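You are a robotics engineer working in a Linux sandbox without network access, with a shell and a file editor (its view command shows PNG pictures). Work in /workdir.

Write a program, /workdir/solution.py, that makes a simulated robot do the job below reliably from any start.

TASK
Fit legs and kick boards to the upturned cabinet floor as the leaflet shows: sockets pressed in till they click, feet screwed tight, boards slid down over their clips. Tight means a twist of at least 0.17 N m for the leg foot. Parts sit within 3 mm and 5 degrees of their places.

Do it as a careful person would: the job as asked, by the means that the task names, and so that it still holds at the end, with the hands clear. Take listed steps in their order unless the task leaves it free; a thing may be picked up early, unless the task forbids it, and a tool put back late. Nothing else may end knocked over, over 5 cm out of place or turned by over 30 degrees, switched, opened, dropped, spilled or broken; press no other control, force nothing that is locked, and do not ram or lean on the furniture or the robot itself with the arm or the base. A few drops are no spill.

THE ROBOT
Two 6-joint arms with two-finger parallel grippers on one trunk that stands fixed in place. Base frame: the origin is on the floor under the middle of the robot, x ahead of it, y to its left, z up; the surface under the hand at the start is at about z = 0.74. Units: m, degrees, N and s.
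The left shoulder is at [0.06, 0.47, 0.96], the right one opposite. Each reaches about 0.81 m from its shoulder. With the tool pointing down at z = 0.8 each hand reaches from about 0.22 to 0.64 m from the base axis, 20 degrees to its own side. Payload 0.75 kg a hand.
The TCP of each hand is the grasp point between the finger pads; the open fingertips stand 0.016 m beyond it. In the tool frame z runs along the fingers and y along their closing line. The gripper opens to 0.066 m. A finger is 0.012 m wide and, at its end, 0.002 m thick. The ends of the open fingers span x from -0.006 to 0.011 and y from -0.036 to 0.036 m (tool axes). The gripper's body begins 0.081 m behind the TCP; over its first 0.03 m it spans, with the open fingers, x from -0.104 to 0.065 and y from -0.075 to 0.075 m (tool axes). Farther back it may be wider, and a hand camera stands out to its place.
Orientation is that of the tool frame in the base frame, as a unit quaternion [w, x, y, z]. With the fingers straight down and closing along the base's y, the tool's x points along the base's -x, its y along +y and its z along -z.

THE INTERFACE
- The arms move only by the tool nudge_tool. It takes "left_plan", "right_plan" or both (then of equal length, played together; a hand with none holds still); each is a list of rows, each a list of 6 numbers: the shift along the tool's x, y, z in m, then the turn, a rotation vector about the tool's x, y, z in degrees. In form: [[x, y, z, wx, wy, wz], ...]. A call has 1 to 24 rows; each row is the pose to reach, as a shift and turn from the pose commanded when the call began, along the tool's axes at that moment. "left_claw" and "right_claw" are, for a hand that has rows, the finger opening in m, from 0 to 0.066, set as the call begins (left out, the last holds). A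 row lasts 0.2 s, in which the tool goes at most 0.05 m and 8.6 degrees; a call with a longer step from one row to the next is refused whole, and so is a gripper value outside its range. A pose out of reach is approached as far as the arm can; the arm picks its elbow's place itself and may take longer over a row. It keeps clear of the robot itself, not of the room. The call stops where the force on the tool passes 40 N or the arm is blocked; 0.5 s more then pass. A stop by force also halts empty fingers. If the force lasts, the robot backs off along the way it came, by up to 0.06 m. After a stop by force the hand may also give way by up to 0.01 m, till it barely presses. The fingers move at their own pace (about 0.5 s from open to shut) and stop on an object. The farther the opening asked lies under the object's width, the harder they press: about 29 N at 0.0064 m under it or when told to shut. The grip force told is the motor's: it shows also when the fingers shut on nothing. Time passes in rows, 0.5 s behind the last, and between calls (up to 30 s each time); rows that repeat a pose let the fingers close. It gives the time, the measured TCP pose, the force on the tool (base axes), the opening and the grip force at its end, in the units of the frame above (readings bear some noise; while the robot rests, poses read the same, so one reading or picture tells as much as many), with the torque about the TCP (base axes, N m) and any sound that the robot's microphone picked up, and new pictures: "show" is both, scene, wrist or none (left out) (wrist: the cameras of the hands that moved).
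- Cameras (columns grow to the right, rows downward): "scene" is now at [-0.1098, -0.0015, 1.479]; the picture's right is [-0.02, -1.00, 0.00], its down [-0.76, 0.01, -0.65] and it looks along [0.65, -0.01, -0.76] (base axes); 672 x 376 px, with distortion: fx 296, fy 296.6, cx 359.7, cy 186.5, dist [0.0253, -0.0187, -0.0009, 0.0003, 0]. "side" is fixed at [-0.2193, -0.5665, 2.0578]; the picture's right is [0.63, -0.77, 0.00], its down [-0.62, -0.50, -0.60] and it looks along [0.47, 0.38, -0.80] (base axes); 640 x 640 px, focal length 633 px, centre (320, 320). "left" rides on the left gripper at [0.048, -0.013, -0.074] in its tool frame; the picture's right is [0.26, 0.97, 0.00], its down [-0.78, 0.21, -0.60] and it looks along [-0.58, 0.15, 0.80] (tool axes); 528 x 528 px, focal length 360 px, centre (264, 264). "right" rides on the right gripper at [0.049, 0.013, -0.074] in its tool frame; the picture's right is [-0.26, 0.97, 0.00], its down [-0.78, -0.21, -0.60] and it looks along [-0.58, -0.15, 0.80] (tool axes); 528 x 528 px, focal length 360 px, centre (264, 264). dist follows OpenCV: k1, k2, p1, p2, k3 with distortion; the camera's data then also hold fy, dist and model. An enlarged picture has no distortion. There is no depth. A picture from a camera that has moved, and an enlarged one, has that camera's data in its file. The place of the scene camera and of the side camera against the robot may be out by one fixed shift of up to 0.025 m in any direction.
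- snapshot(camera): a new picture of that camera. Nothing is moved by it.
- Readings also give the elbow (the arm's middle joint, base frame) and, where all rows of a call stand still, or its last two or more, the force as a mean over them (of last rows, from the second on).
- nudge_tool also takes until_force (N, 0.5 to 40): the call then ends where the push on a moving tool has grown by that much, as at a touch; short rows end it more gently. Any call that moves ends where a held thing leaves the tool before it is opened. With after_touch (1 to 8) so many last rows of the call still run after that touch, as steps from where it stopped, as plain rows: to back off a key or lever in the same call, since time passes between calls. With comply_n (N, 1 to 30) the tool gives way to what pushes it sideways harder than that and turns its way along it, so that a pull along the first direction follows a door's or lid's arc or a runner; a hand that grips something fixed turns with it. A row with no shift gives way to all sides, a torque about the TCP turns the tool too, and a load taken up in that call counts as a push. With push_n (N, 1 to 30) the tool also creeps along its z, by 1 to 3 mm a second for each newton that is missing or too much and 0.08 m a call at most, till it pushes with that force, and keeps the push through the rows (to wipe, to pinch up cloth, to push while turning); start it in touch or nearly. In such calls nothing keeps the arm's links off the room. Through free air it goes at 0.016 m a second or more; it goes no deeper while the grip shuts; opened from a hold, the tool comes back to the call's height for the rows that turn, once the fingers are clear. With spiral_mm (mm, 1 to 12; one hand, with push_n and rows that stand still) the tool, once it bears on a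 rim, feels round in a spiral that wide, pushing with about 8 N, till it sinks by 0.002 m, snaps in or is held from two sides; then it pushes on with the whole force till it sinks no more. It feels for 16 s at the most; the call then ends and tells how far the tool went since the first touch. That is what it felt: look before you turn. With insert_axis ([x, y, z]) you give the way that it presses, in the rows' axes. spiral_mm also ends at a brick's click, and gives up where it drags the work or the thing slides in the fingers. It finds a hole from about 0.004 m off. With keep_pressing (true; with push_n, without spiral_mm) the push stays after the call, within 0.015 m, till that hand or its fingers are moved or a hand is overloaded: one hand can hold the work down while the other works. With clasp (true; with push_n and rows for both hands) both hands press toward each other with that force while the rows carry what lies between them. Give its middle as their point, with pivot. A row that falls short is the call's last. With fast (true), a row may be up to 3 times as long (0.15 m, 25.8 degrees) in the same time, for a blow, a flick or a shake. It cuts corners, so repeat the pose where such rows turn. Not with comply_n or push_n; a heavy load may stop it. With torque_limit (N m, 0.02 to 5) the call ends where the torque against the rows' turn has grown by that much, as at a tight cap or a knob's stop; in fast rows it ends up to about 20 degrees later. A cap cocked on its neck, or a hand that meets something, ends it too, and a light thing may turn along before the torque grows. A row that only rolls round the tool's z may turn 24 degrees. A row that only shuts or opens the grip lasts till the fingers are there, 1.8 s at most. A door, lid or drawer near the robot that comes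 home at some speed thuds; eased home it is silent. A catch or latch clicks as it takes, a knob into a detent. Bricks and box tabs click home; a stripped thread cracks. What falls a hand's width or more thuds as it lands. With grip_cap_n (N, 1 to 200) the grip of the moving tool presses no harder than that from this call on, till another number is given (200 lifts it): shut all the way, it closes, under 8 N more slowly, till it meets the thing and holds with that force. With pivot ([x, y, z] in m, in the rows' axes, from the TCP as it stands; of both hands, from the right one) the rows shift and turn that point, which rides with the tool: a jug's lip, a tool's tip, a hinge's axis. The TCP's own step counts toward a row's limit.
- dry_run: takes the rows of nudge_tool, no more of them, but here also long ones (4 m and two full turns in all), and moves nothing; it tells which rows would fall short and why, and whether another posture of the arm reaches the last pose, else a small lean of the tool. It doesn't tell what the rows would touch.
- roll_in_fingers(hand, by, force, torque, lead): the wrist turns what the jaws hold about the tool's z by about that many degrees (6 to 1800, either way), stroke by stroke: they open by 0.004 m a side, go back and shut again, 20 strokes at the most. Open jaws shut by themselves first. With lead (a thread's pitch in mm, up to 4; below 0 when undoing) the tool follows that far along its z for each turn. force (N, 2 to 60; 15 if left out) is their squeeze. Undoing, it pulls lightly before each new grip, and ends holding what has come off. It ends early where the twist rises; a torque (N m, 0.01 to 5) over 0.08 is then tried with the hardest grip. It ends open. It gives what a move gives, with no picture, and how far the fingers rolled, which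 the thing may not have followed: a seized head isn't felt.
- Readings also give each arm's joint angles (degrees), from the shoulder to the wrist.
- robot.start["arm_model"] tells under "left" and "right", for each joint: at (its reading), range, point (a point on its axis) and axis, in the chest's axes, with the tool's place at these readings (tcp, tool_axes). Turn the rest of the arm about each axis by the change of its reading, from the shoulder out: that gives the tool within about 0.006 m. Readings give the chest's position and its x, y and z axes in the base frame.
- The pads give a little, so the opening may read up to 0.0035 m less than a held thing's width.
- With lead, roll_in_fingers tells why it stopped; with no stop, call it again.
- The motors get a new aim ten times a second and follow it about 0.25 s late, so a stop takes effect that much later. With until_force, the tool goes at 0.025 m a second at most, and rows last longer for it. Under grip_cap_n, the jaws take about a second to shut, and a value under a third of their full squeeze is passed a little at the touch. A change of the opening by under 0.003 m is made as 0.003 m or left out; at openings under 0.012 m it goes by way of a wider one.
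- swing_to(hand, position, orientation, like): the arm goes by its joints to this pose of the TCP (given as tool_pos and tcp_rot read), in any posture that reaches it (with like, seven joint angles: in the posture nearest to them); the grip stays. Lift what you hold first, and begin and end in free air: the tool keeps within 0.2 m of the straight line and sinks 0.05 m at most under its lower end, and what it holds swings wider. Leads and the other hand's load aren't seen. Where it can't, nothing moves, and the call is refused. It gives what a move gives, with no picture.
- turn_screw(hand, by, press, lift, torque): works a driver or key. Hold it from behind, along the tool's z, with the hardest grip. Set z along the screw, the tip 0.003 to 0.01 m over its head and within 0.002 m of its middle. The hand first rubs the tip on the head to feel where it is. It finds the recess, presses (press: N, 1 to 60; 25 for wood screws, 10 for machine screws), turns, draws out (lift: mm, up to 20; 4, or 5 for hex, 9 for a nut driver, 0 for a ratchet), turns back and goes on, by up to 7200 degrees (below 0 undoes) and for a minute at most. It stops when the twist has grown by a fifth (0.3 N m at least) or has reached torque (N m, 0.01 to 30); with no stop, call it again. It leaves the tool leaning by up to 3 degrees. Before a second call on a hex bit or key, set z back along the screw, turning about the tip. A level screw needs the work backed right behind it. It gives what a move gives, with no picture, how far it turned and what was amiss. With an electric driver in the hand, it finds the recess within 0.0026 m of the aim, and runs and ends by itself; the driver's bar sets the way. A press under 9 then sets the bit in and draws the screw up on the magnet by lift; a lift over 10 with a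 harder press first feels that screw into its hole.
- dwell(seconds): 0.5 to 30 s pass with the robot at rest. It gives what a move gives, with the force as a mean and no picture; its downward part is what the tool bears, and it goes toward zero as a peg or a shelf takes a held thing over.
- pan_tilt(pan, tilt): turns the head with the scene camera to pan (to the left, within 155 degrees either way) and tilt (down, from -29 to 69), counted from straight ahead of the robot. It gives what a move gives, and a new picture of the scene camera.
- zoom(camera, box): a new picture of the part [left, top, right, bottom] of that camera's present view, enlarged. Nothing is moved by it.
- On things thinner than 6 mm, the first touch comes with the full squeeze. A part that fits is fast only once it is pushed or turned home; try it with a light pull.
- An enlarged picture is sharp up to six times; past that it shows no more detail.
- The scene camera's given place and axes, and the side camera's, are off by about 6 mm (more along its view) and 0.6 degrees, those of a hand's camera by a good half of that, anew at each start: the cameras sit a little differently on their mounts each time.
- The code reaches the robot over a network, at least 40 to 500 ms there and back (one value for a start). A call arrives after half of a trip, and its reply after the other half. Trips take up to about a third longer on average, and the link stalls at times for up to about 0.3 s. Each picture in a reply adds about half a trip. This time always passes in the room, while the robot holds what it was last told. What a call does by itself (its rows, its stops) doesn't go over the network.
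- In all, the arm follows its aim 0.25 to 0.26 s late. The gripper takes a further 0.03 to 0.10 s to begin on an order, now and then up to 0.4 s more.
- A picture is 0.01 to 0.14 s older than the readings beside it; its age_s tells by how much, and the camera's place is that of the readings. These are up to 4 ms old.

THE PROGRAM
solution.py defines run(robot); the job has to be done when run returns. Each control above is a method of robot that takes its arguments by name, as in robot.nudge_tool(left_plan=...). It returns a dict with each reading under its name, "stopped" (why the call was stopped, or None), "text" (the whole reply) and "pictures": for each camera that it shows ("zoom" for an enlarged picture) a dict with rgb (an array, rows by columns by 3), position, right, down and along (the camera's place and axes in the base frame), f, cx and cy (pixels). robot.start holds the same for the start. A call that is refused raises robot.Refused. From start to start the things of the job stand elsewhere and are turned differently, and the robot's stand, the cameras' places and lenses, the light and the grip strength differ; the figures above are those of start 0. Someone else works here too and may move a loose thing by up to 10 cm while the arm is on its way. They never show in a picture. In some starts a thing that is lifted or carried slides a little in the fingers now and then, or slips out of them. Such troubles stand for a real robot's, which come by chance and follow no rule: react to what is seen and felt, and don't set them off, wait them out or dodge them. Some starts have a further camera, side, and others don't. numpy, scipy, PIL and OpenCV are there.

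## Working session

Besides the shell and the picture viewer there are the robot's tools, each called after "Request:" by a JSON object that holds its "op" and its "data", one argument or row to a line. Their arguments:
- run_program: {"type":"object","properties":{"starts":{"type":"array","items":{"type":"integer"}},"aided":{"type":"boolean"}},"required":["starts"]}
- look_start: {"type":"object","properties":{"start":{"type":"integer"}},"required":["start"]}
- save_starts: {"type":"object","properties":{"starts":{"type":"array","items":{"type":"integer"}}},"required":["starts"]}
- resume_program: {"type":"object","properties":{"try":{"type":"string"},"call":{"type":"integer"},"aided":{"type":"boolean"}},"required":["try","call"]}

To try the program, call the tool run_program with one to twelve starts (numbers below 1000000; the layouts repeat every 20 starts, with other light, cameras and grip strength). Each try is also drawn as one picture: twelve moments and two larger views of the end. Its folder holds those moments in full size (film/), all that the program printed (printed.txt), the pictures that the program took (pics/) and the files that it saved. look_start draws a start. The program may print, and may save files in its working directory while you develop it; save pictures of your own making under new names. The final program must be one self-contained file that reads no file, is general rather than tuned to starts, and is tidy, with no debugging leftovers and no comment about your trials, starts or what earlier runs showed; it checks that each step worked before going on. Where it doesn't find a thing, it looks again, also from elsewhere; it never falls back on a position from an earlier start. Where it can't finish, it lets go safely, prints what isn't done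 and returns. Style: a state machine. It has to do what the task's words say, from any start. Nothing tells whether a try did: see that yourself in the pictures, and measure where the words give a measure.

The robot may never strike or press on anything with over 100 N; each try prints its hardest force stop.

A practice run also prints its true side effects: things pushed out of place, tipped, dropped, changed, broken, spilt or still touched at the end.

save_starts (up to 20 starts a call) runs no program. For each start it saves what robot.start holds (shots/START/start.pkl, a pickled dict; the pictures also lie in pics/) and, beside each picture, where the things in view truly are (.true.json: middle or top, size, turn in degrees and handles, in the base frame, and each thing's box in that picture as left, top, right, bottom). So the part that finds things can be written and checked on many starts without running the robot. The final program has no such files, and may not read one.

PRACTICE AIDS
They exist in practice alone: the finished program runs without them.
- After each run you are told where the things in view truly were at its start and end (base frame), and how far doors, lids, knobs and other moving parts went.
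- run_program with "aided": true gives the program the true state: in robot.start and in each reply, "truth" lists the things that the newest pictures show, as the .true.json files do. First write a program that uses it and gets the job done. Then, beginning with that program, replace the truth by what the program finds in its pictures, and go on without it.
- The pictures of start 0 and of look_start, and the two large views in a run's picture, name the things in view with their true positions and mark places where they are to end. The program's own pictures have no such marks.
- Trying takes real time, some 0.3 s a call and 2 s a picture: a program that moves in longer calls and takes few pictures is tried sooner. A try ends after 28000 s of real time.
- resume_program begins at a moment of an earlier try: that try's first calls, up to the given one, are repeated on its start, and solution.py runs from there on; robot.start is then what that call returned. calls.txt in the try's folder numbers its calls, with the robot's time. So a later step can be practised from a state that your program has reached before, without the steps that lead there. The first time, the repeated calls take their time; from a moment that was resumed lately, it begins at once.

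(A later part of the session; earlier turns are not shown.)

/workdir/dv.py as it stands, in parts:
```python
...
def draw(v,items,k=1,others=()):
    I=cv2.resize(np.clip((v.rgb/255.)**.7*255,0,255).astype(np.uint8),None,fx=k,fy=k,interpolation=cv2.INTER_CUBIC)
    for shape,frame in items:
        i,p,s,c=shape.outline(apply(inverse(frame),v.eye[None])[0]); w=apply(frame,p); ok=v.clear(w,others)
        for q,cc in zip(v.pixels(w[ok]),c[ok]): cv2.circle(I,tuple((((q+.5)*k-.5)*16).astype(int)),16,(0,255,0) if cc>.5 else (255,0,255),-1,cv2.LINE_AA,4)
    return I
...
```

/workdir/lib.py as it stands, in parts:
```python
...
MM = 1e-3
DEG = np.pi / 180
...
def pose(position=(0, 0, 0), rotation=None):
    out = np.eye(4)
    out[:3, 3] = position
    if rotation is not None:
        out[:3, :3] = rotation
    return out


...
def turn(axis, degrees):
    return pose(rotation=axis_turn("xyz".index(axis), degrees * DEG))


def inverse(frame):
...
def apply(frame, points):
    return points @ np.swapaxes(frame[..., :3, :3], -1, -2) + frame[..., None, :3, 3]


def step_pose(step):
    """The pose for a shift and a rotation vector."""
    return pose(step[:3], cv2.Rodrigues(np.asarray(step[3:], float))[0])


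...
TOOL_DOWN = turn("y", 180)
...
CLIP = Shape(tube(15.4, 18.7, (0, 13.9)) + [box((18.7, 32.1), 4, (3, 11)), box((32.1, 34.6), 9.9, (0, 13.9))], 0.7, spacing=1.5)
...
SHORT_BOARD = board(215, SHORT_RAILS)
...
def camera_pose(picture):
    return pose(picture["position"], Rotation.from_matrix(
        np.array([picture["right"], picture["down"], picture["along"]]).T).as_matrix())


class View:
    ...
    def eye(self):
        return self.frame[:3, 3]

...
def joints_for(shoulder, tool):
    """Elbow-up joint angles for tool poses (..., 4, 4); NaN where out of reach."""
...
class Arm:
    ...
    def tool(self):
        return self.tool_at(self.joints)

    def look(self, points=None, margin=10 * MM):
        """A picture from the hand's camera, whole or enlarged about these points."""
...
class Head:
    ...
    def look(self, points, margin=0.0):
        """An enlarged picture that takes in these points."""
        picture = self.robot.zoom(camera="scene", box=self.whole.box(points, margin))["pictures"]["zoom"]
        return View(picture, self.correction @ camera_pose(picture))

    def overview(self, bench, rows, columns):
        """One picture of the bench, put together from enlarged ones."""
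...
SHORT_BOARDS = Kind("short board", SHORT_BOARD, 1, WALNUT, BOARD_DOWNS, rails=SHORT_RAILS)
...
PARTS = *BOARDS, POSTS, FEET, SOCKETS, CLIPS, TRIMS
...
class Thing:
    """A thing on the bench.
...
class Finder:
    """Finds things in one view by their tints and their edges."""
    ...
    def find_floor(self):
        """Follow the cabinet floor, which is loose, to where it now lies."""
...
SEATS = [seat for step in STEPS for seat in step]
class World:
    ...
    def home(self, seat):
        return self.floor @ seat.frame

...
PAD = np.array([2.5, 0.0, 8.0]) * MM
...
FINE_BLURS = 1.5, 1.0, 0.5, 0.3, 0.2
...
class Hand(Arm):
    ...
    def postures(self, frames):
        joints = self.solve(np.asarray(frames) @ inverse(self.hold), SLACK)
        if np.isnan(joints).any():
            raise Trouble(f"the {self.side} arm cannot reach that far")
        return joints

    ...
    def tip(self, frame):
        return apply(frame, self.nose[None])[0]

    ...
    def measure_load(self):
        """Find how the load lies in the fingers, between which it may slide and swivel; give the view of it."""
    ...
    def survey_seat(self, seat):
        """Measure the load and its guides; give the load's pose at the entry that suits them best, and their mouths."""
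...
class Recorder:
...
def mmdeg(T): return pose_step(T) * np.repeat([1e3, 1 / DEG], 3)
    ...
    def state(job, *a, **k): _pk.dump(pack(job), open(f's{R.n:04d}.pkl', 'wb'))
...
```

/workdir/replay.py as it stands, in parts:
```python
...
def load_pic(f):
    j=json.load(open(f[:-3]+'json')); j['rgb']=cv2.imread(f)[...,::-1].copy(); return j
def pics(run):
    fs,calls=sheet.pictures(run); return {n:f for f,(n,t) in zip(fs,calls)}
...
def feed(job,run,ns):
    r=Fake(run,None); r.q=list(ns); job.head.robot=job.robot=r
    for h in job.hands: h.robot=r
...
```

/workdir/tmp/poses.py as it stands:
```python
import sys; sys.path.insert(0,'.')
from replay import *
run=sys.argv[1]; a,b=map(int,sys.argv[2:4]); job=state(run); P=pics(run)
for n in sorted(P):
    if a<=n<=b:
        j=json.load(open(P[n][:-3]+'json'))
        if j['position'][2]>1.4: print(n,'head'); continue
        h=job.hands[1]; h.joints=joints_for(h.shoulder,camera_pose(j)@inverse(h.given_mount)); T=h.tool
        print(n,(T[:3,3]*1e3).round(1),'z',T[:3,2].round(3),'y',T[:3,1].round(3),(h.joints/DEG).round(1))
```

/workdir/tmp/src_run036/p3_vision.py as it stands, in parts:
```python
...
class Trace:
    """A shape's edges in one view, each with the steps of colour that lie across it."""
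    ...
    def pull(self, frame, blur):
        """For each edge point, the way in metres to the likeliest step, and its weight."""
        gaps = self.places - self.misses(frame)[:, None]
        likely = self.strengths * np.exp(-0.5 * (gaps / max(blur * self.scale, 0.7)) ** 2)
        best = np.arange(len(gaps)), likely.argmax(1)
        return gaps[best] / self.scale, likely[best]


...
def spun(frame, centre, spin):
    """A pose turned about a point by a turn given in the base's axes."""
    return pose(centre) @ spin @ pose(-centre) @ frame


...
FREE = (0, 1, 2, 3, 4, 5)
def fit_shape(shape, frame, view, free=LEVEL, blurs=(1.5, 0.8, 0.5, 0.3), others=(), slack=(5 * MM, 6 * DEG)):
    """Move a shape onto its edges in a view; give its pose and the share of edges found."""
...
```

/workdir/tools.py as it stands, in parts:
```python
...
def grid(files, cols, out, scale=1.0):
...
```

```bash
cd /workdir && python3 sheet.py 037_start111 994,997,998,1004,1006,1011 3 && sed -n 1,172p src/p2_shapes.py | grep -n -i -A14 "^def board\|^CLIP\|RAILS" | head -90
```

```text
307 307
151:def board(length, rails):
152-    strips = [box((x + side * inner, x + side * 13.4), y, (0, 90))
153:              for x in rails for side in (-1, 1) for inner, y in ((10.8, (0, 4.2)), (4.9, (4.2, 6.7)))]
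154-    return Shape([box(length / 2, (-16, 0), (0, 90))] + strips, 0.4, spacing=2.5)
155-
156-
157-SOCKET = Shape([box(26.7, 26.7, (11, 16))] + tube(15.15, 20.3, (16, 39.9))
158-               + [rod(3.5, (0, 11), 16 * x, 16 * y, 8) for x, y, _ in CORNERS], 0.8)
159-POST = Shape([box(14.7, 14.7, (0, 79.9))], 0.75, [(11.4, 0, 0, 79.9), (11.4, 0, 0, 50.1)])
160:CLIP = Shape(tube(15.4, 18.7, (0, 13.9)) + [box((18.7, 32.1), 4, (3, 11)), box((32.1, 34.6), 9.9, (0, 13.9))], 0.7, spacing=1.5)
161-FOOT = Shape([rod(10, (0, 26)), rod(23.9, (26, 38))], 0.5, [(18.0, 0, 0, 38)])
162:LONG_RAILS, SHORT_RAILS = (-70, 100), (-72.5, 57.5)
163:LONG_BOARD = board(270, LONG_RAILS)
164:SHORT_BOARD = board(215, SHORT_RAILS)
165-TRIM = Shape([box((-10.6, 7.2), (-10.6, 7.2), (0, 90))]
166-             + [box(*spans[::way], (0, 90)) for way in (1, -1)
167-                for spans in (((-10.6, -8.8), (7.2, 17.2)), ((8.8, 10.6), (7.2, 17.2)))], 0.2)
168-
169-PANEL = Shape([box((-155, 115), 150, (-18, 0))], 0.5, [(4.1, x / MM, y / MM, 0) for x, y, _ in HOLES], 4.0)
170-STRIP = Shape([box(150, 26.5, (0, 22))], 0.5, [(11.5, 78 * k, 0, 22) for k in (-1.5, -0.5, 0.5, 1.5)], 4.0)
171-RACK = Shape([box(40, 65, (0, 8))] + [box(40, y, (8, 35)) for y in ((-65, -46.5), 29.5, (46.5, 65))], 0.5, spacing=4.0)
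172-CARD = Shape([box((0, 2), 210, (0, 290))], spacing=6.0)
```

View /workdir/tmp/s.jpg

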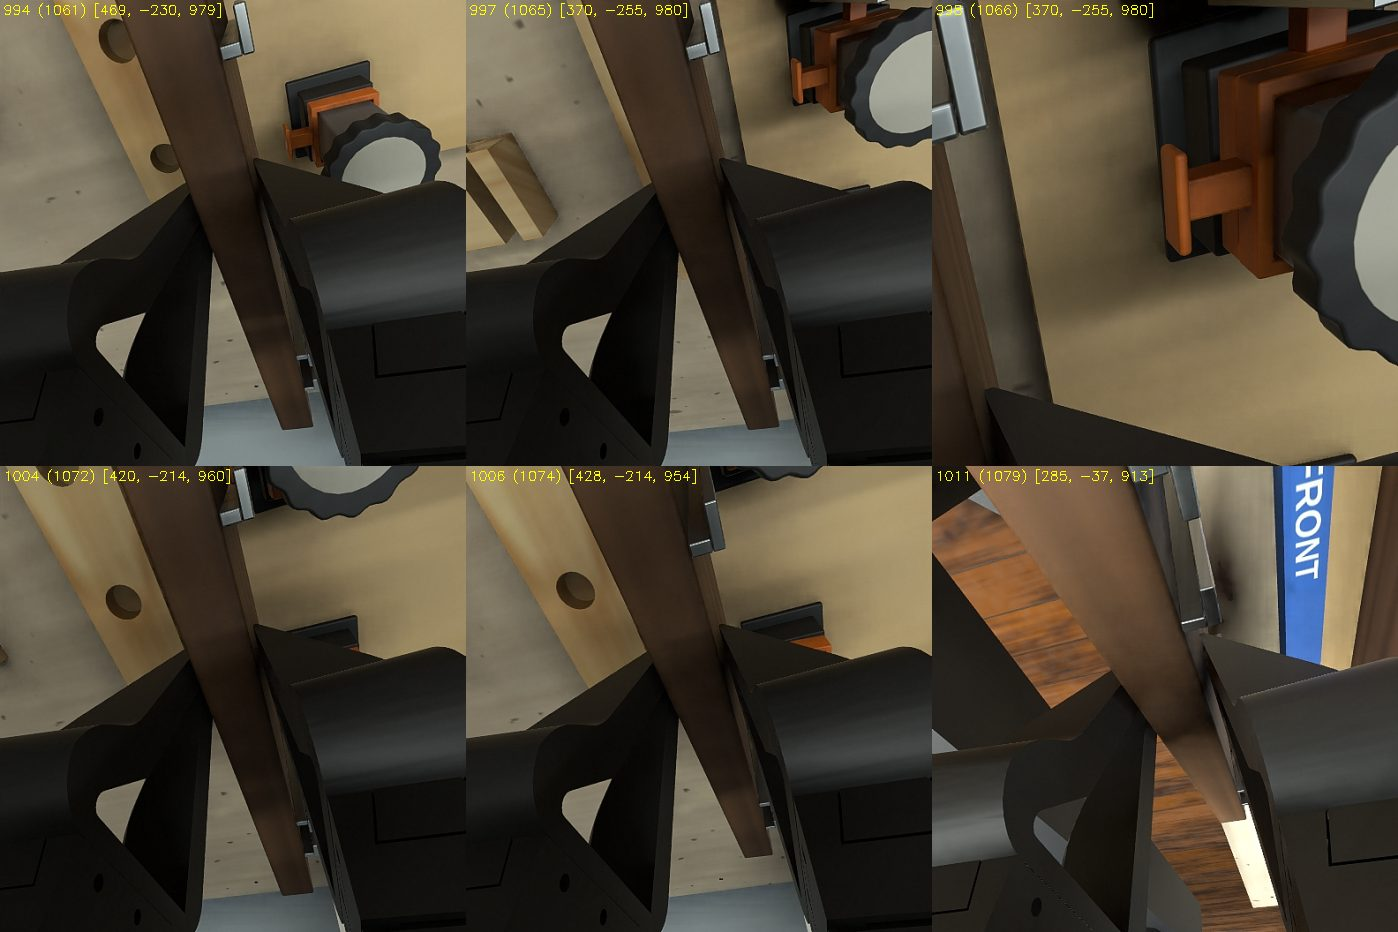

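```bash
cd /workdir && cat > tmp/r111.py <<'E'
import sys; sys.path.insert(0,'.')
from replay import *
import lib
run=sys.argv[1]; gx=float(sys.argv[2]); flip=float(sys.argv[3]); tilt=float(sys.argv[4]); fl=list(map(int,sys.argv[5].split(','))); ns=list(map(int,sys.argv[6].split(',')))
job=state(run); w=job.world; P=pics(run)
w.things=[t for t in w.things if t.kind not in PARTS]
for s in SEATS[:17]: w.things.append(Thing(s.kind,w.home(s),s,fast=True))
feed(job,run,fl); Finder(job.head.overview(w.bench,1,2),w).find_floor(); print(mmdeg(w.floor))
h=job.hands[1]; h.load=Thing(SHORT_BOARDS,np.eye(4)); h.width=.016; h.opening=.0154
grip=pose(np.array([gx,-8,71])*MM)@turn('z',flip)@turn('y',tilt)@TOOL_DOWN@pose(-PAD); h.hold=inverse(grip); home=w.home(SEATS[17]); ims=[]
real=lib.locate
for n in ns:
    feed(job,run,[n]); h.joints=joints_for(h.shoulder,camera_pose(load_pic(P[n]))@inverse(h.given_mount)); S=[]
    def loc(*a,**k):
        r=real(*a,**k); S.append((round(r[1],2),*mmdeg(inverse(home)@r[0])[[0,2,4]].round(1))); return r
    lib.locate=loc
    v=h.measure_load(); print(n,'board in home',mmdeg(inverse(home)@h.frame).round(1),'pad in board',mmdeg(inverse(h.hold)@pose(PAD))[:3].round(1),[tuple(map(float,s)) for s in sorted(set(S))[::-1][:4]])
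    ims.append(draw(v,[(SHORT_BOARD,h.frame)]))
grid(ims,3,'tmp/s.jpg',.85)
E
python3 tmp/r111.py 037_start111 -20 0 0 982,983 991,994,997,1004,1006,1011
```

```text
[479.4  -96.94 758.     0.     0.    -0.02]
991 board in home [ -54.7 -401.3   21.5   -0.2   -0.   -14. ] pad in board [-20.4  -8.1  71.4] [(0.95, -54.7, 21.5, -0.0), (0.94, -54.4, 21.4, 0.0), (0.91, -56.3, 21.8, -0.4), (0.89, -55.7, 20.8, 0.6)]
994 board in home [ 47.3 -16.1  70.    0.1   0.    0.1] pad in board [-20.2  -8.2  70.9] [(0.96, 47.3, 70.0, 0.0), (0.94, 48.1, 69.4, -0.2), (0.89, 48.5, 70.6, -0.5), (0.89, 48.3, 70.4, -0.3)]
997 board in home [-51.1 -41.4  70.8  -0.2  -0.1  -0. ] pad in board [-20.3  -8.1  71.3] [(0.95, -51.1, 70.8, -0.1), (0.89, -49.9, 71.3, -0.6), (0.89, -52.8, 69.6, 1.0), (0.89, -54.7, 71.5, -0.8)]
1004 board in home [-4.5 -0.6 51.2 -0.2 -0.4 -0.3] pad in board [-16.9  -8.3  71. ] [(0.82, -4.5, 51.2, -0.4), (0.79, -2.9, 52.1, 0.7), (0.75, -1.7, 52.5, 1.4), (0.72, 3.6, 53.9, -3.0)]
1006 board in home [-1.8  1.2 43.3  1.1  8.6 -0.6] pad in board [-21.3  -8.2  70.5] [(0.87, -1.8, 43.3, 8.6), (0.75, 5.6, 48.2, 4.1), (0.75, 5.6, 48.1, 4.0), (0.71, -0.2, 49.1, 3.0)]
1011 board in home [-206.7  113.1   10.9    8.8   10.4  -88. ] pad in board [-23.7  -8.9  67.2] [(0.63, -206.7, 10.9, 10.4), (0.52, -206.0, 14.1, 9.4), (0.37, -205.7, 18.8, -0.0), (0.27, -205.2, 19.2, -5.3)]
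```

View /workdir/tmp/s.jpg

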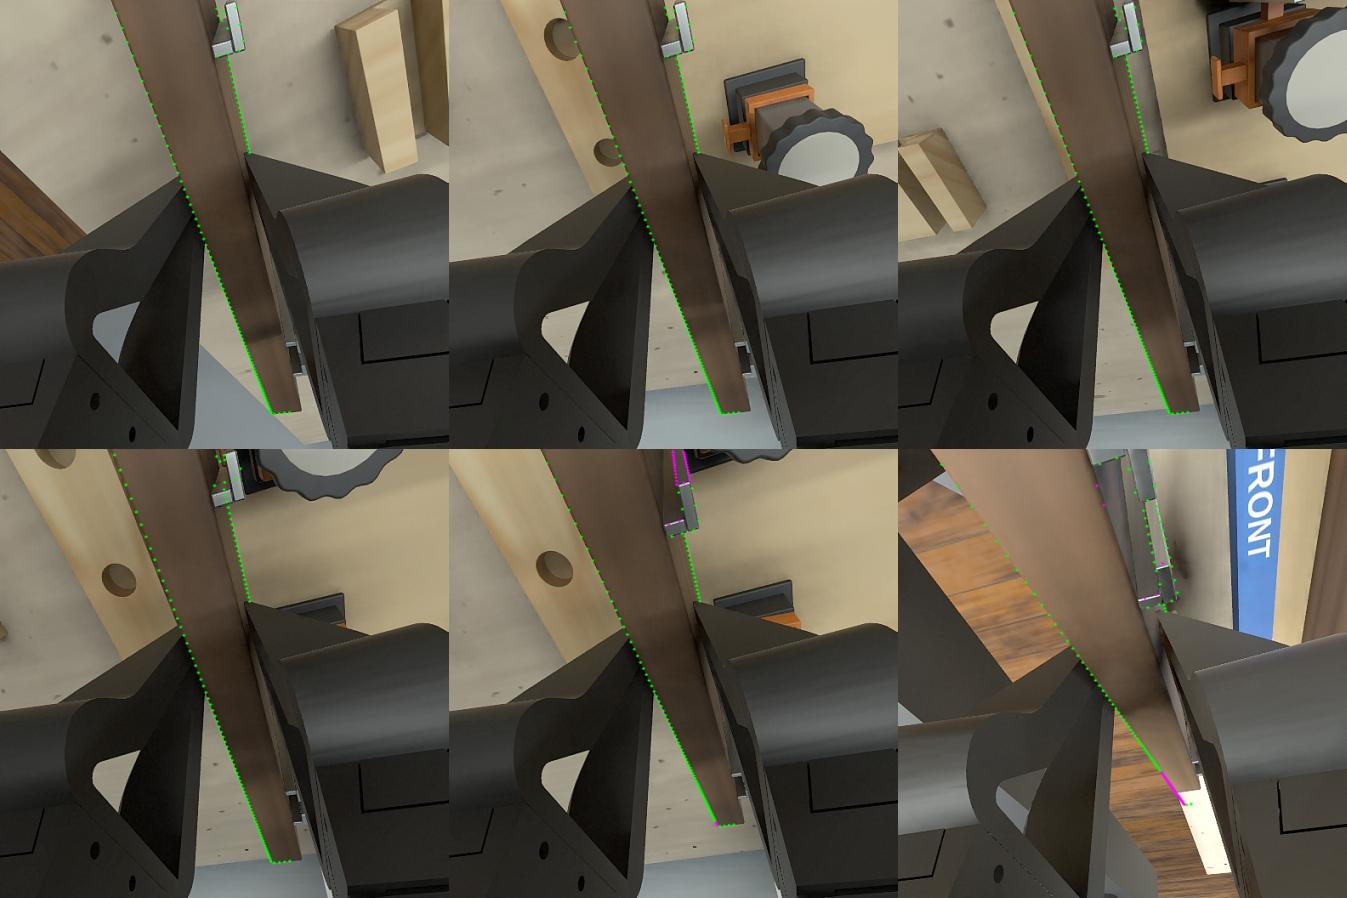

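```bash
cd /workdir && export OMP_NUM_THREADS=1 OPENBLAS_NUM_THREADS=1; (python3 replay.py 037_start103 > tmp/o1 2>&1; python3 replay.py 037_start118 > tmp/o2 2>&1 ) & cd /workdir; python3 tmp/poses.py 037_start100 975 1012 | cut -c1-90; python3 sheet.py 037_start100 975 1018 6; cp tmp/s.jpg tmp/a.jpg
python3 - <<'E'
import glob
for run in sorted(glob.glob('runs/03[57]_start*')):
    C=[l.split() for l in open(run+'/calls.txt')]
    print(run[-8:],len(C),end='; ')
E
wait
```

```text
976 [nan nan nan] z [nan nan nan] y [nan nan nan] [60. nan nan nan nan nan]
980 head
981 head
982 head
985 [ 307.7 -363.7  868.1] z [ 0.   -0.01 -1.  ] y [-0.98 -0.2  -0.  ] [ 25.   -3.  133.6 
990 [ 306.3 -365.4  860.8] z [-0. -0. -1.] y [-0.98 -0.19  0.  ] [ 24.5  -2.1 134.4  -1.6 
993 [ 509.6 -105.7  908. ] z [-0.01  0.01 -1.  ] y [0.02 1.   0.01] [39.8 56.5 27.6 -1.  9
994 [ 509.6 -105.7  908. ] z [-0.01  0.01 -1.  ] y [0.02 1.   0.01] [39.8 56.5 27.6 -1.  9
996 [ 410.2 -124.8  908.9] z [-0.    0.01 -1.  ] y [0.03 1.   0.01] [45.6 30.8 74.5 -1.5 7
997 [ 410.1 -124.8  908.8] z [-0.    0.01 -1.  ] y [0.03 1.   0.01] [45.6 30.8 74.6 -1.5 7
1004 [460.5 -84.8 887.4] z [ 0.    0.01 -1.  ] y [0.02 1.   0.01] [44.8 46.6 50.4 -1.4 81.
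1006 [469.7 -86.4 883.2] z [ 0.02  0.02 -1.  ] y [0.04 1.   0.02] [44.2 47.  50.4 -1.7 79.
1010 [ 596.2 -303.   850.4] z [ 0.17  0.03 -0.99] y [-0.26  0.97 -0.02] [19.  42.1 66.4 -3
345 345
_start81 947; _start82 1116; _start86 1119; _start87 1057; _start89 981; _start92 1363; _start93 1157; _start95 1204; _start97 747; _start99 1706; start100 1268; start103 1130; start104 1039; start105 960; start108 1178; start110 1097; start111 1140; start114 1083; start116 958; start118 1257; 
```

View /workdir/tmp/a.jpg

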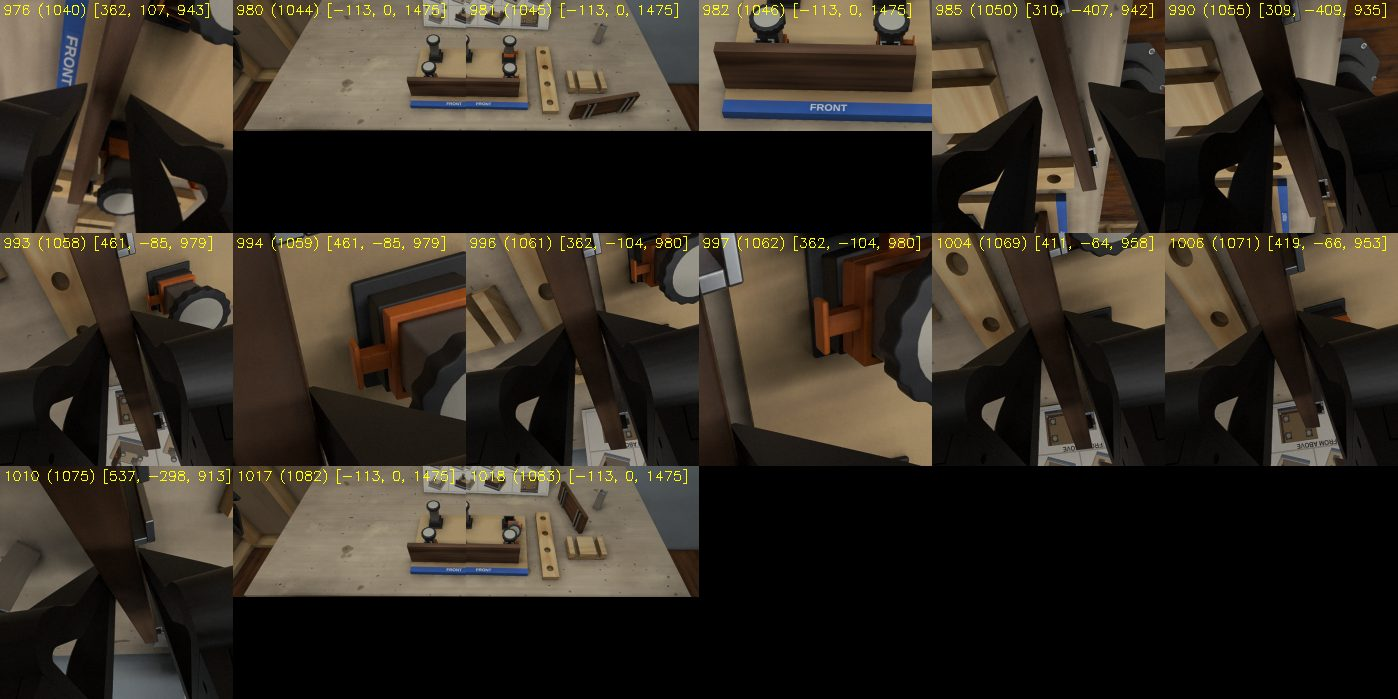

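View /workdir/runs/037_start103/film/11_2730s.png

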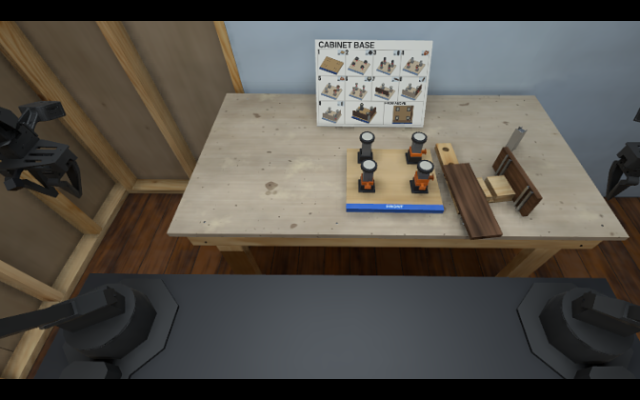

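```bash
cd /workdir && export OMP_NUM_THREADS=1 OPENBLAS_NUM_THREADS=1; cat >> tmp/r111.py <<'E'
if len(sys.argv)>7:
    lib.locate=real; h.hold=inverse(grip); a,b=map(int,sys.argv[7].split(','))
    for n in (a,b):
        feed(job,run,[n]); h.joints=joints_for(h.shoulder,camera_pose(load_pic(P[n]))@inverse(h.given_mount))
        if n==a: h.measure_load()
    v=h.look(apply(h.frame,SHORT_BOARD.corners)); tool,frame=h.tool,h.frame; pad=apply(tool,PAD[None])[0]; ims=[]
    for ang in np.arange(-2,5.1,.5):
        g=spun(frame,pad,step_pose(np.r_[0,0,0,tool[:3,1]*ang*DEG])); tr=Trace(v,SHORT_BOARD,g,1.5*MM); s0=np.average(tr.pull(g,.3*MM)[1],weights=tr.trust)
        f,s=fit_shape(SHORT_BOARD,g,v,FREE,FINE_BLURS[1:])
        print(ang,'raw %.2f'%s0,mmdeg(inverse(home)@g)[[0,1,2,4]].round(1),'fit %.2f'%s,mmdeg(inverse(home)@f).round(1),mmdeg(inverse(f)@tool@pose(PAD))[:3].round(1))
E
python3 tmp/r111.py 037_start111 -20 0 0 982,983 997 997,1004 > tmp/o1 2>&1 & python3 tmp/r111.py 037_start100 -20 0 0 980,981 990,993,996,1004,1006,1010 996,1004 > tmp/o2 2>&1; wait; cat tmp/o1 tmp/o2; sed -n '/^class Trace/,$p' src/p3_vision.py | head -130
```

```text
[479.4  -96.94 758.     0.     0.    -0.02]
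997 board in home [-51.1 -41.4  70.8  -0.2  -0.1  -0. ] pad in board [-20.3  -8.1  71.3] [(0.95, -51.1, 70.8, -0.1), (0.9, -53.8, 71.3, -0.6), (0.86, -52.1, 70.1, 0.5), (0.83, -48.7, 72.0, -1.3)]
-2.0 raw 0.50 [ 0.8 -0.6 51.5 -2. ] fit 0.77 [ 0.7 -0.4 52.3 -0.3 -1.5  0. ] [-20.9  -8.5  70.4]
-1.5 raw 0.55 [ 0.2 -0.6 51.3 -1.5] fit 0.86 [-1.7 -0.7 50.7 -0.2  0.1 -0.4] [-20.3  -8.2  71.3]
-1.0 raw 0.61 [-0.4 -0.6 51.1 -1. ] fit 0.87 [-1.5 -0.7 50.5 -0.1 -0.  -0.4] [-20.4  -8.2  71.6]
-0.5 raw 0.70 [-1.1 -0.6 51.  -0.5] fit 0.86 [-1.7 -0.7 50.7 -0.2  0.1 -0.4] [-20.3  -8.2  71.3]
0.0 raw 0.83 [-1.7 -0.6 50.8  0. ] fit 0.86 [-1.7 -0.7 50.7 -0.2  0.1 -0.4] [-20.3  -8.2  71.3]
0.5 raw 0.75 [-2.3 -0.6 50.6  0.5] fit 0.78 [-3.  -0.5 52.1 -0.1  0.7 -0.2] [-19.9  -8.3  69.7]
1.0 raw 0.68 [-2.9 -0.6 50.4  1. ] fit 0.79 [-2.6 -0.5 52.  -0.1  0.7 -0.2] [-20.3  -8.3  69.8]
1.5 raw 0.63 [-3.6 -0.6 50.3  1.5] fit 0.78 [-2.6 -0.5 52.  -0.1  0.7 -0.2] [-20.2  -8.3  69.8]
2.0 raw 0.60 [-4.2 -0.6 50.1  2. ] fit 0.75 [-4.1 -0.6 51.4 -0.1  1.4 -0.4] [-19.6  -8.1  70.3]
2.5 raw 0.60 [-4.8 -0.6 50.   2.5] fit 0.74 [-4.2 -0.6 51.1 -0.   1.7 -0.5] [-19.8  -8.1  70.5]
3.0 raw 0.57 [-5.4 -0.6 49.8  3. ] fit 0.73 [-5.3 -0.7 50.6  0.   2.2 -0.6] [-19.3  -8.   70.8]
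3.5 raw 0.51 [-6.1 -0.6 49.7  3.5] fit 0.73 [-5.2 -0.7 50.4  0.1  2.3 -0.7] [-19.6  -8.   71. ]
4.0 raw 0.46 [-6.7 -0.6 49.5  4. ] fit 0.67 [-6.3 -0.9 48.4  0.3  4.3 -1.2] [-21.   -7.6  72.3]
4.5 raw 0.43 [-7.3 -0.6 49.4  4.5] fit 0.68 [-7.8 -1.  47.6  0.5  5.2 -1.5] [-20.7  -7.4  73. ]
5.0 raw 0.40 [-8.  -0.6 49.3  5. ] fit 0.67 [-7.8 -1.  47.6  0.5  5.2 -1.5] [-20.7  -7.5  72.9]
[475.74  43.49 758.     0.     0.    -1.49]
990 board in home [-176.9 -276.    22.5   -0.4   -0.4  102.2] pad in board [-20.7  -7.6  72.2] [(0.81, -176.9, 22.5, -0.4), (0.79, -177.2, 22.2, -0.3), (0.77, -181.0, 24.1, 2.2), (0.71, -176.6, 23.6, -0.8)]
993 board in home [ 47.4 -20.1  69.6  -0.2   0.7   0.1] pad in board [-20.7  -7.5  72.2] [(0.83, 47.4, 69.6, 0.7), (0.78, 46.2, 69.0, -0.0), (0.76, 52.9, 67.1, 0.5), (0.67, 52.8, 65.9, -2.5)]
996 board in home [-50.7 -42.1  70.6  -0.4   0.2  -0.1] pad in board [-20.7  -7.5  72.1] [(0.75, -50.7, 70.6, 0.2), (0.7, -74.9, 70.1, 1.8), (0.69, -45.2, 69.6, 1.0), (0.63, -52.3, 71.3, -0.4)]
1004 board in home [-1.4 -0.2 49.1  0.1 -0.  -0.1] pad in board [-20.4  -7.5  72.4] [(0.77, 0.4, 48.8, 0.4), (0.77, -1.4, 49.1, -0.0), (0.73, 2.5, 49.2, 1.3), (0.73, -3.2, 50.0, -1.3)]
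1006 board in home [-2.9  0.5 42.3  2.   8.3 -0.8] pad in board [-20.2  -7.2  73. ] [(0.76, -2.9, 42.3, 8.3), (0.7, 2.8, 45.0, 6.0), (0.67, 5.8, 46.8, 4.1), (0.35, 7.6, 38.1, -2.3)]
1010 board in home [ 123.  -215.6    9.    -2.8   14.9   15.9] pad in board [-23.4  -7.4  71.3] [(0.77, 123.0, 9.0, 14.9), (0.66, 120.5, 8.3, 16.3), (0.56, 114.4, 6.7, 19.0), (0.38, 117.8, 8.5, 12.7)]
-2.0 raw 0.42 [ 1.  -0.3 50.  -2. ] fit 0.76 [-1.5 -0.2 49.2  0.   0.  -0.1] [-20.4  -7.5  72.3]
-1.5 raw 0.45 [ 0.4 -0.3 49.8 -1.5] fit 0.77 [-1.4 -0.2 49.1  0.1 -0.  -0.1] [-20.4  -7.5  72.4]
-1.0 raw 0.54 [-0.2 -0.3 49.6 -1. ] fit 0.77 [-1.4 -0.2 49.1  0.1 -0.  -0.1] [-20.4  -7.5  72.4]
-0.5 raw 0.65 [-0.8 -0.3 49.4 -0.5] fit 0.77 [-1.4 -0.2 49.1  0.1 -0.  -0.1] [-20.4  -7.5  72.4]
0.0 raw 0.78 [-1.5 -0.3 49.2 -0. ] fit 0.77 [-1.4 -0.2 49.1  0.1 -0.  -0.1] [-20.4  -7.5  72.4]
0.5 raw 0.67 [-2.1 -0.3 49.1  0.5] fit 0.77 [-1.4 -0.2 49.   0.1 -0.  -0.1] [-20.4  -7.5  72.4]
1.0 raw 0.62 [-2.7 -0.3 48.9  1. ] fit 0.77 [-1.5 -0.2 49.1  0.1 -0.  -0.1] [-20.4  -7.5  72.3]
1.5 raw 0.53 [-3.4 -0.3 48.7  1.5] fit 0.76 [-3.1 -0.3 48.9  0.   0.9 -0.3] [-20.   -7.5  72.2]
2.0 raw 0.48 [-4.  -0.3 48.6  2. ] fit 0.77 [-2.2 -0.2 48.4  0.1  0.5 -0.2] [-20.3  -7.4  72.9]
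2.5 raw 0.44 [-4.6 -0.3 48.4  2.5] fit 0.75 [-2.2 -0.3 48.5  0.1  0.6 -0.2] [-20.5  -7.4  72.7]
3.0 raw 0.41 [-5.3 -0.3 48.3  3. ] fit 0.76 [-1.5 -0.3 48.1  0.2  0.6 -0.2] [-21.2  -7.3  73.1]
3.5 raw 0.39 [-5.9 -0.3 48.1  3.5] fit 0.71 [-3.5 -0.3 47.4  0.2  1.3 -0.3] [-20.   -7.2  73.6]
4.0 raw 0.34 [-6.6 -0.3 48.   4. ] fit 0.67 [-3.6 -0.4 45.9  0.4  2.5 -0.7] [-21.5  -7.   74.7]
4.5 raw 0.33 [-7.2 -0.3 47.9  4.5] fit 0.66 [-3.4 -0.5 45.8  0.4  2.8 -0.7] [-22.   -7.   74.8]
5.0 raw 0.32 [-7.8 -0.3 47.7  5. ] fit 0.66 [-4.9 -0.5 45.   0.5  3.7 -1. ] [-21.8  -6.9  75.3]
class Trace:
    """A shape's edges in one view, each with the steps of colour that lie across it."""

    def __init__(self, view, shape, frame, reach, others=()):
        index, points, sideways, trust = shape.outline(apply(inverse(frame), view.eye[None])[0])
        seen = view.clear(apply(frame, points), others)
        self.view, self.index, self.points, self.trust = view, index[seen], points[seen], trust[seen]
        self.sight = seen.sum() / max(1, len(seen))
        if not seen.any():
            return
        world = apply(frame, self.points)
        self.pixels = view.pixels(world)
        ways = unit(view.pixels(world + MM * shape.tangents[self.index] @ frame[:3, :3].T) - self.pixels)
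        self.normals = ways[:, ::-1] * [1, -1]
        across = ((view.pixels(world + MM * sideways[seen] @ frame[:3, :3].T) - self.pixels) * self.normals).sum(1)
        self.normals *= np.where(across < 0, -1, 1)[:, None]
        self.scale = view.focal / np.median((world - view.eye) @ view.frame[:3, 2])
        steps = np.arange(-round(reach * self.scale) - 3, round(reach * self.scale) + 4)
        line = self.pixels[:, None] + steps[:, None] * self.normals[:, None]
        spread = max(1.0, 0.5 * MM * self.scale)
        profile = np.mean([view.sample(view.shades, line + k * spread * ways[:, None]) for k in (-1, 0, 1)], 0)
        slope = np.linalg.norm(profile[:, 2:] - profile[:, :-2], axis=-1) / 2
        before, here, after = slope[:, :-2], slope[:, 1:-1], slope[:, 2:]
        self.places = steps[2:-2] + np.clip((after - before) / np.maximum(4 * here - 2 * (before + after), 1e-6), -1, 1)
        self.strengths = (here > before) * (here >= after) * here ** 2 / (here ** 2 + 0.06 ** 2)

    def misses(self, frame):
        return ((self.view.pixels(apply(frame, self.points)) - self.pixels) * self.normals).sum(1)

    def pull(self, frame, blur):
        """For each edge point, the way in metres to the likeliest step, and its weight."""
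        gaps = self.places - self.misses(frame)[:, None]
        likely = self.strengths * np.exp(-0.5 * (gaps / max(blur * self.scale, 0.7)) ** 2)
        best = np.arange(len(gaps)), likely.argmax(1)
        return gaps[best] / self.scale, likely[best]


def edge_scores(view, shape, frame, shifts, coarse=MM, others=(), most=160):
    """How well the picture's edges suit a shape moved by each of these shifts."""
    index, points, _, trust = shape.outline(apply(inverse(frame), view.eye[None])[0])
    points = apply(frame, points)
    chosen = np.flatnonzero(view.clear(points, others))
    chosen = chosen[::len(chosen) // most + 1]
    if len(chosen) < 10:
        return np.zeros(len(shifts))
    points, trust = points[chosen], trust[chosen]
    ways = unit(view.pixels(points + MM * shape.tangents[index[chosen]] @ frame[:3, :3].T) - view.pixels(points))
    wanted = -np.c_[ways[:, 0] ** 2 - ways[:, 1] ** 2, 2 * ways.prod(1)] * trust[:, None] / trust.sum()
    shrink = max(1, round(coarse * view.focal / np.linalg.norm(points.mean(0) - view.eye)))
    local, moves = ((points - view.eye) @ view.frame[:3, :3]).astype(np.float32), shifts @ view.frame[:3, :3]
    local = local + moves.astype(np.float32)[:, None]
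    pixels = local[..., :2] / local[..., 2:] * np.float32(view.focal / shrink) + np.float32((view.centre + 0.5) / shrink - 0.5)
    return view.sample(view.grain(shrink), pixels).reshape(len(shifts), -1) @ wanted.ravel()


def disc(radius, step):
    """Level shifts on a grid within a radius."""
    ticks = np.arange(-(radius // step), radius // step + 1) * step
    shifts = np.array([[x, y, 0] for x in ticks for y in ticks])
    return shifts[np.linalg.norm(shifts, axis=1) <= radius]


def spun(frame, centre, spin):
    """A pose turned about a point by a turn given in the base's axes."""
    return pose(centre) @ spin @ pose(-centre) @ frame


def likely_poses(shape, view, frames, shifts, others=(), step=1.2 * MM):
    """Distinct poses from among these, each moved by each shift, the best suited and least moved first."""
    scores = np.array([edge_scores(view, shape, frame, shifts, step, others) for frame in frames])
    scores *= 1 - 0.05 * np.linalg.norm(shifts, axis=1) / abs(shifts).max()
    corners = apply(np.array(frames), shape.corners[::1 + len(shape.corners) // 8])
    while scores.max() > -np.inf:
        which, where = np.unravel_index(scores.argmax(), scores.shape)
        yield pose(shifts[where]) @ frames[which]
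        moves = (corners - corners[which])[:, None] + (shifts - shifts[where])[:, None]
        scores[(moves ** 2).sum(-1).max(-1) < (3 * step) ** 2] = -np.inf


def turned(shape, frame, angles, axis=UP):
    """A pose turned about the shape's middle by each of these angles in degrees."""
    centre = apply(frame, shape.middle[None])[0]
    return [spun(frame, centre, step_pose(np.r_[0, 0, 0, axis * angle * DEG])) for angle in angles]


def search_shape(shape, frame, view, radius, angles=(0,), others=(), step=1.2 * MM):
    """The best suited pose among level shifts and turns of a first guess."""
    return next(likely_poses(shape, view, turned(shape, frame, angles), disc(radius, step), others, step))


LEVEL = (0, 1, 5)
UPRIGHT = (0, 1, 2, 5)
FREE = (0, 1, 2, 3, 4, 5)


def fit_shape(shape, frame, view, free=LEVEL, blurs=(1.5, 0.8, 0.5, 0.3), others=(), slack=(5 * MM, 6 * DEG)):
    """Move a shape onto its edges in a view; give its pose and the share of edges found."""
    basis = np.eye(6)[list(free)]
    middle = pose(apply(frame, shape.middle[None])[0])
    stiffness = np.diag((0.3 * MM / (basis @ np.repeat(slack, 3))) ** 2)
    values, start, share = np.zeros(len(basis)), inverse(middle) @ frame, 0.0

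    def moved(values):
        return middle @ step_pose(values @ basis) @ start

    for blur in np.array(blurs) * MM:
        trace = Trace(view, shape, moved(values), 2.5 * blur, others)
        if len(trace.index) < 6:
            return frame, 0.0
        rates = np.array([trace.misses(moved(values + 1e-5 * step)) for step in np.eye(len(basis))]).T / (1e-5 * trace.scale)
        for _ in range(4):
            gaps, weights = trace.pull(moved(values), blur)
            weighted = rates.T * weights * trace.trust
            values = values + np.linalg.solve(weighted @ rates + stiffness, weighted @ gaps - stiffness @ values)
        share = np.average(weights, weights=trace.trust)
    return moved(values), share


def locate(shape, view, frames, shifts, free, others=(), tries=3, **options):
    """Fit a shape from its likeliest poses; give the best pose and its share of edges."""
    guesses = itertools.islice(likely_poses(shape, view, frames, shifts, others), tries)
    return max((fit_shape(shape, guess, view, free, others=others, **options) for guess in guesses), key=lambda fit: fit[1])


def fit_leaning(shape, frame, view, others=()):
    """Fit a shape that may lean, with its lowest corner kept at its height."""
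    free = fit_shape(shape, frame, view, FREE, (2, 1.5, 1, 0.5), others)[0]
    drop = apply(frame, shape.corners)[:, 2].min() - apply(free, shape.corners)[:, 2].min()
    ray = free[:3, 3] - view.eye
    return fit_shape(shape, pose(ray * drop / ray[2]) @ free, view, others=others)
```

```bash
cd /workdir && export OMP_NUM_THREADS=1 OPENBLAS_NUM_THREADS=1; cat > tmp/r112.py <<'E'
import sys; sys.path.insert(0,'.')
from replay import *
import lib
run=sys.argv[1]; fl=list(map(int,sys.argv[2].split(','))); ns=list(map(int,sys.argv[3].split(',')))
job=state(run); w=job.world; P=pics(run)
w.things=[t for t in w.things if t.kind not in PARTS]
for s in SEATS[:17]: w.things.append(Thing(s.kind,w.home(s),s,fast=True))
feed(job,run,fl); Finder(job.head.overview(w.bench,1,2),w).find_floor()
h=job.hands[1]; h.load=Thing(SHORT_BOARDS,np.eye(4)); h.width=.016; h.opening=.0154; seat=SEATS[17]
grip=pose(np.array([-20,-8,71])*MM)@TOOL_DOWN@pose(-PAD); h.hold=inverse(grip); home=w.home(seat); ims=[]
def at(n): h.joints=joints_for(h.shoulder,camera_pose(load_pic(P[n]))@inverse(h.given_mount))
feed(job,run,ns); h.travel=lambda *a:at(job.robot.q[0]); h.viewpoint=lambda *a:None
real=lib.locate
def loc(shape,view,*a,**k):
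    r=real(shape,view,*a,**k)
    if shape is CLIP: print('clip',round(r[1],2),mmdeg(inverse(home)@r[0]).round(1)); ims.append(draw(view,[(CLIP,r[0])]))
    return r
lib.locate=loc
entry,mouths=h.survey_seat(seat); print('entry',mmdeg(inverse(home)@entry).round(1))
for a,b in mouths:
    h.nose=a; stage=pose(b-h.tip(entry))@entry; print('nose',a*1e3,'stage',mmdeg(inverse(home)@stage).round(1),'tcp',((stage@inverse(h.hold))[:3,3]*1e3).round(1))
    q=h.postures(stage); print(' joints',(q/DEG).round(1))
grid(ims,2,f'tmp/{run[-3:]}.jpg',1)
E
python3 tmp/r112.py 037_start111 982,983 994,995,997,998 > tmp/o1 2>&1 & python3 tmp/r112.py 037_start100 980,981 993,994,996,997 > tmp/o2 2>&1; wait; cat tmp/o1 tmp/o2; python3 -c "
import cv2,numpy as np
cv2.imwrite('tmp/s.jpg',cv2.resize(np.hstack([cv2.imread('tmp/111.jpg'),cv2.imread('tmp/100.jpg')]),None,fx=.7,fy=.7))"
```

```text
clip 0.66 [ 57.6  36.1  29.   -0.   -0.  -90.9]
clip 0.75 [-72.6  36.2  43.   -0.   -0.  -91.1]
entry [-0.5  0.3 57.   0.   0.  -0.1]
nose [57.5   3.35 -0.  ] stage [-0.4  0.4 42.9  0.   0.  -0.1] tcp [ 468.7 -225.4  880.2]
 joints [31.4 29.4 82.6 -2.1 68.4 31.7]
nose [-72.5    3.35  -0.  ] stage [-0.7  0.2 56.9  0.   0.  -0.1] tcp [ 468.4 -225.6  894.2]
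 joints [31.4 28.4 81.5 -2.1 70.5 31.7]
clip 0.62 [ 57.4  36.2  29.   -0.   -0.  -90.3]
clip 0.72 [-72.3  36.2  42.8  -0.   -0.  -91.3]
entry [-0.4  0.4 56.9  0.   0.  -0.1]
nose [57.47  3.27 -0.  ] stage [-0.3  0.4 42.9  0.   0.  -0.1] tcp [461.6 -84.1 881.4]
 joints [44.8 47.3 50.3 -1.3 80.6 44.9]
nose [-72.53   3.27  -0.  ] stage [-0.6  0.3 56.7  0.   0.  -0.1] tcp [461.4 -84.2 895.2]
 joints [44.8 46.7 48.6 -1.3 82.8 44.9]
```

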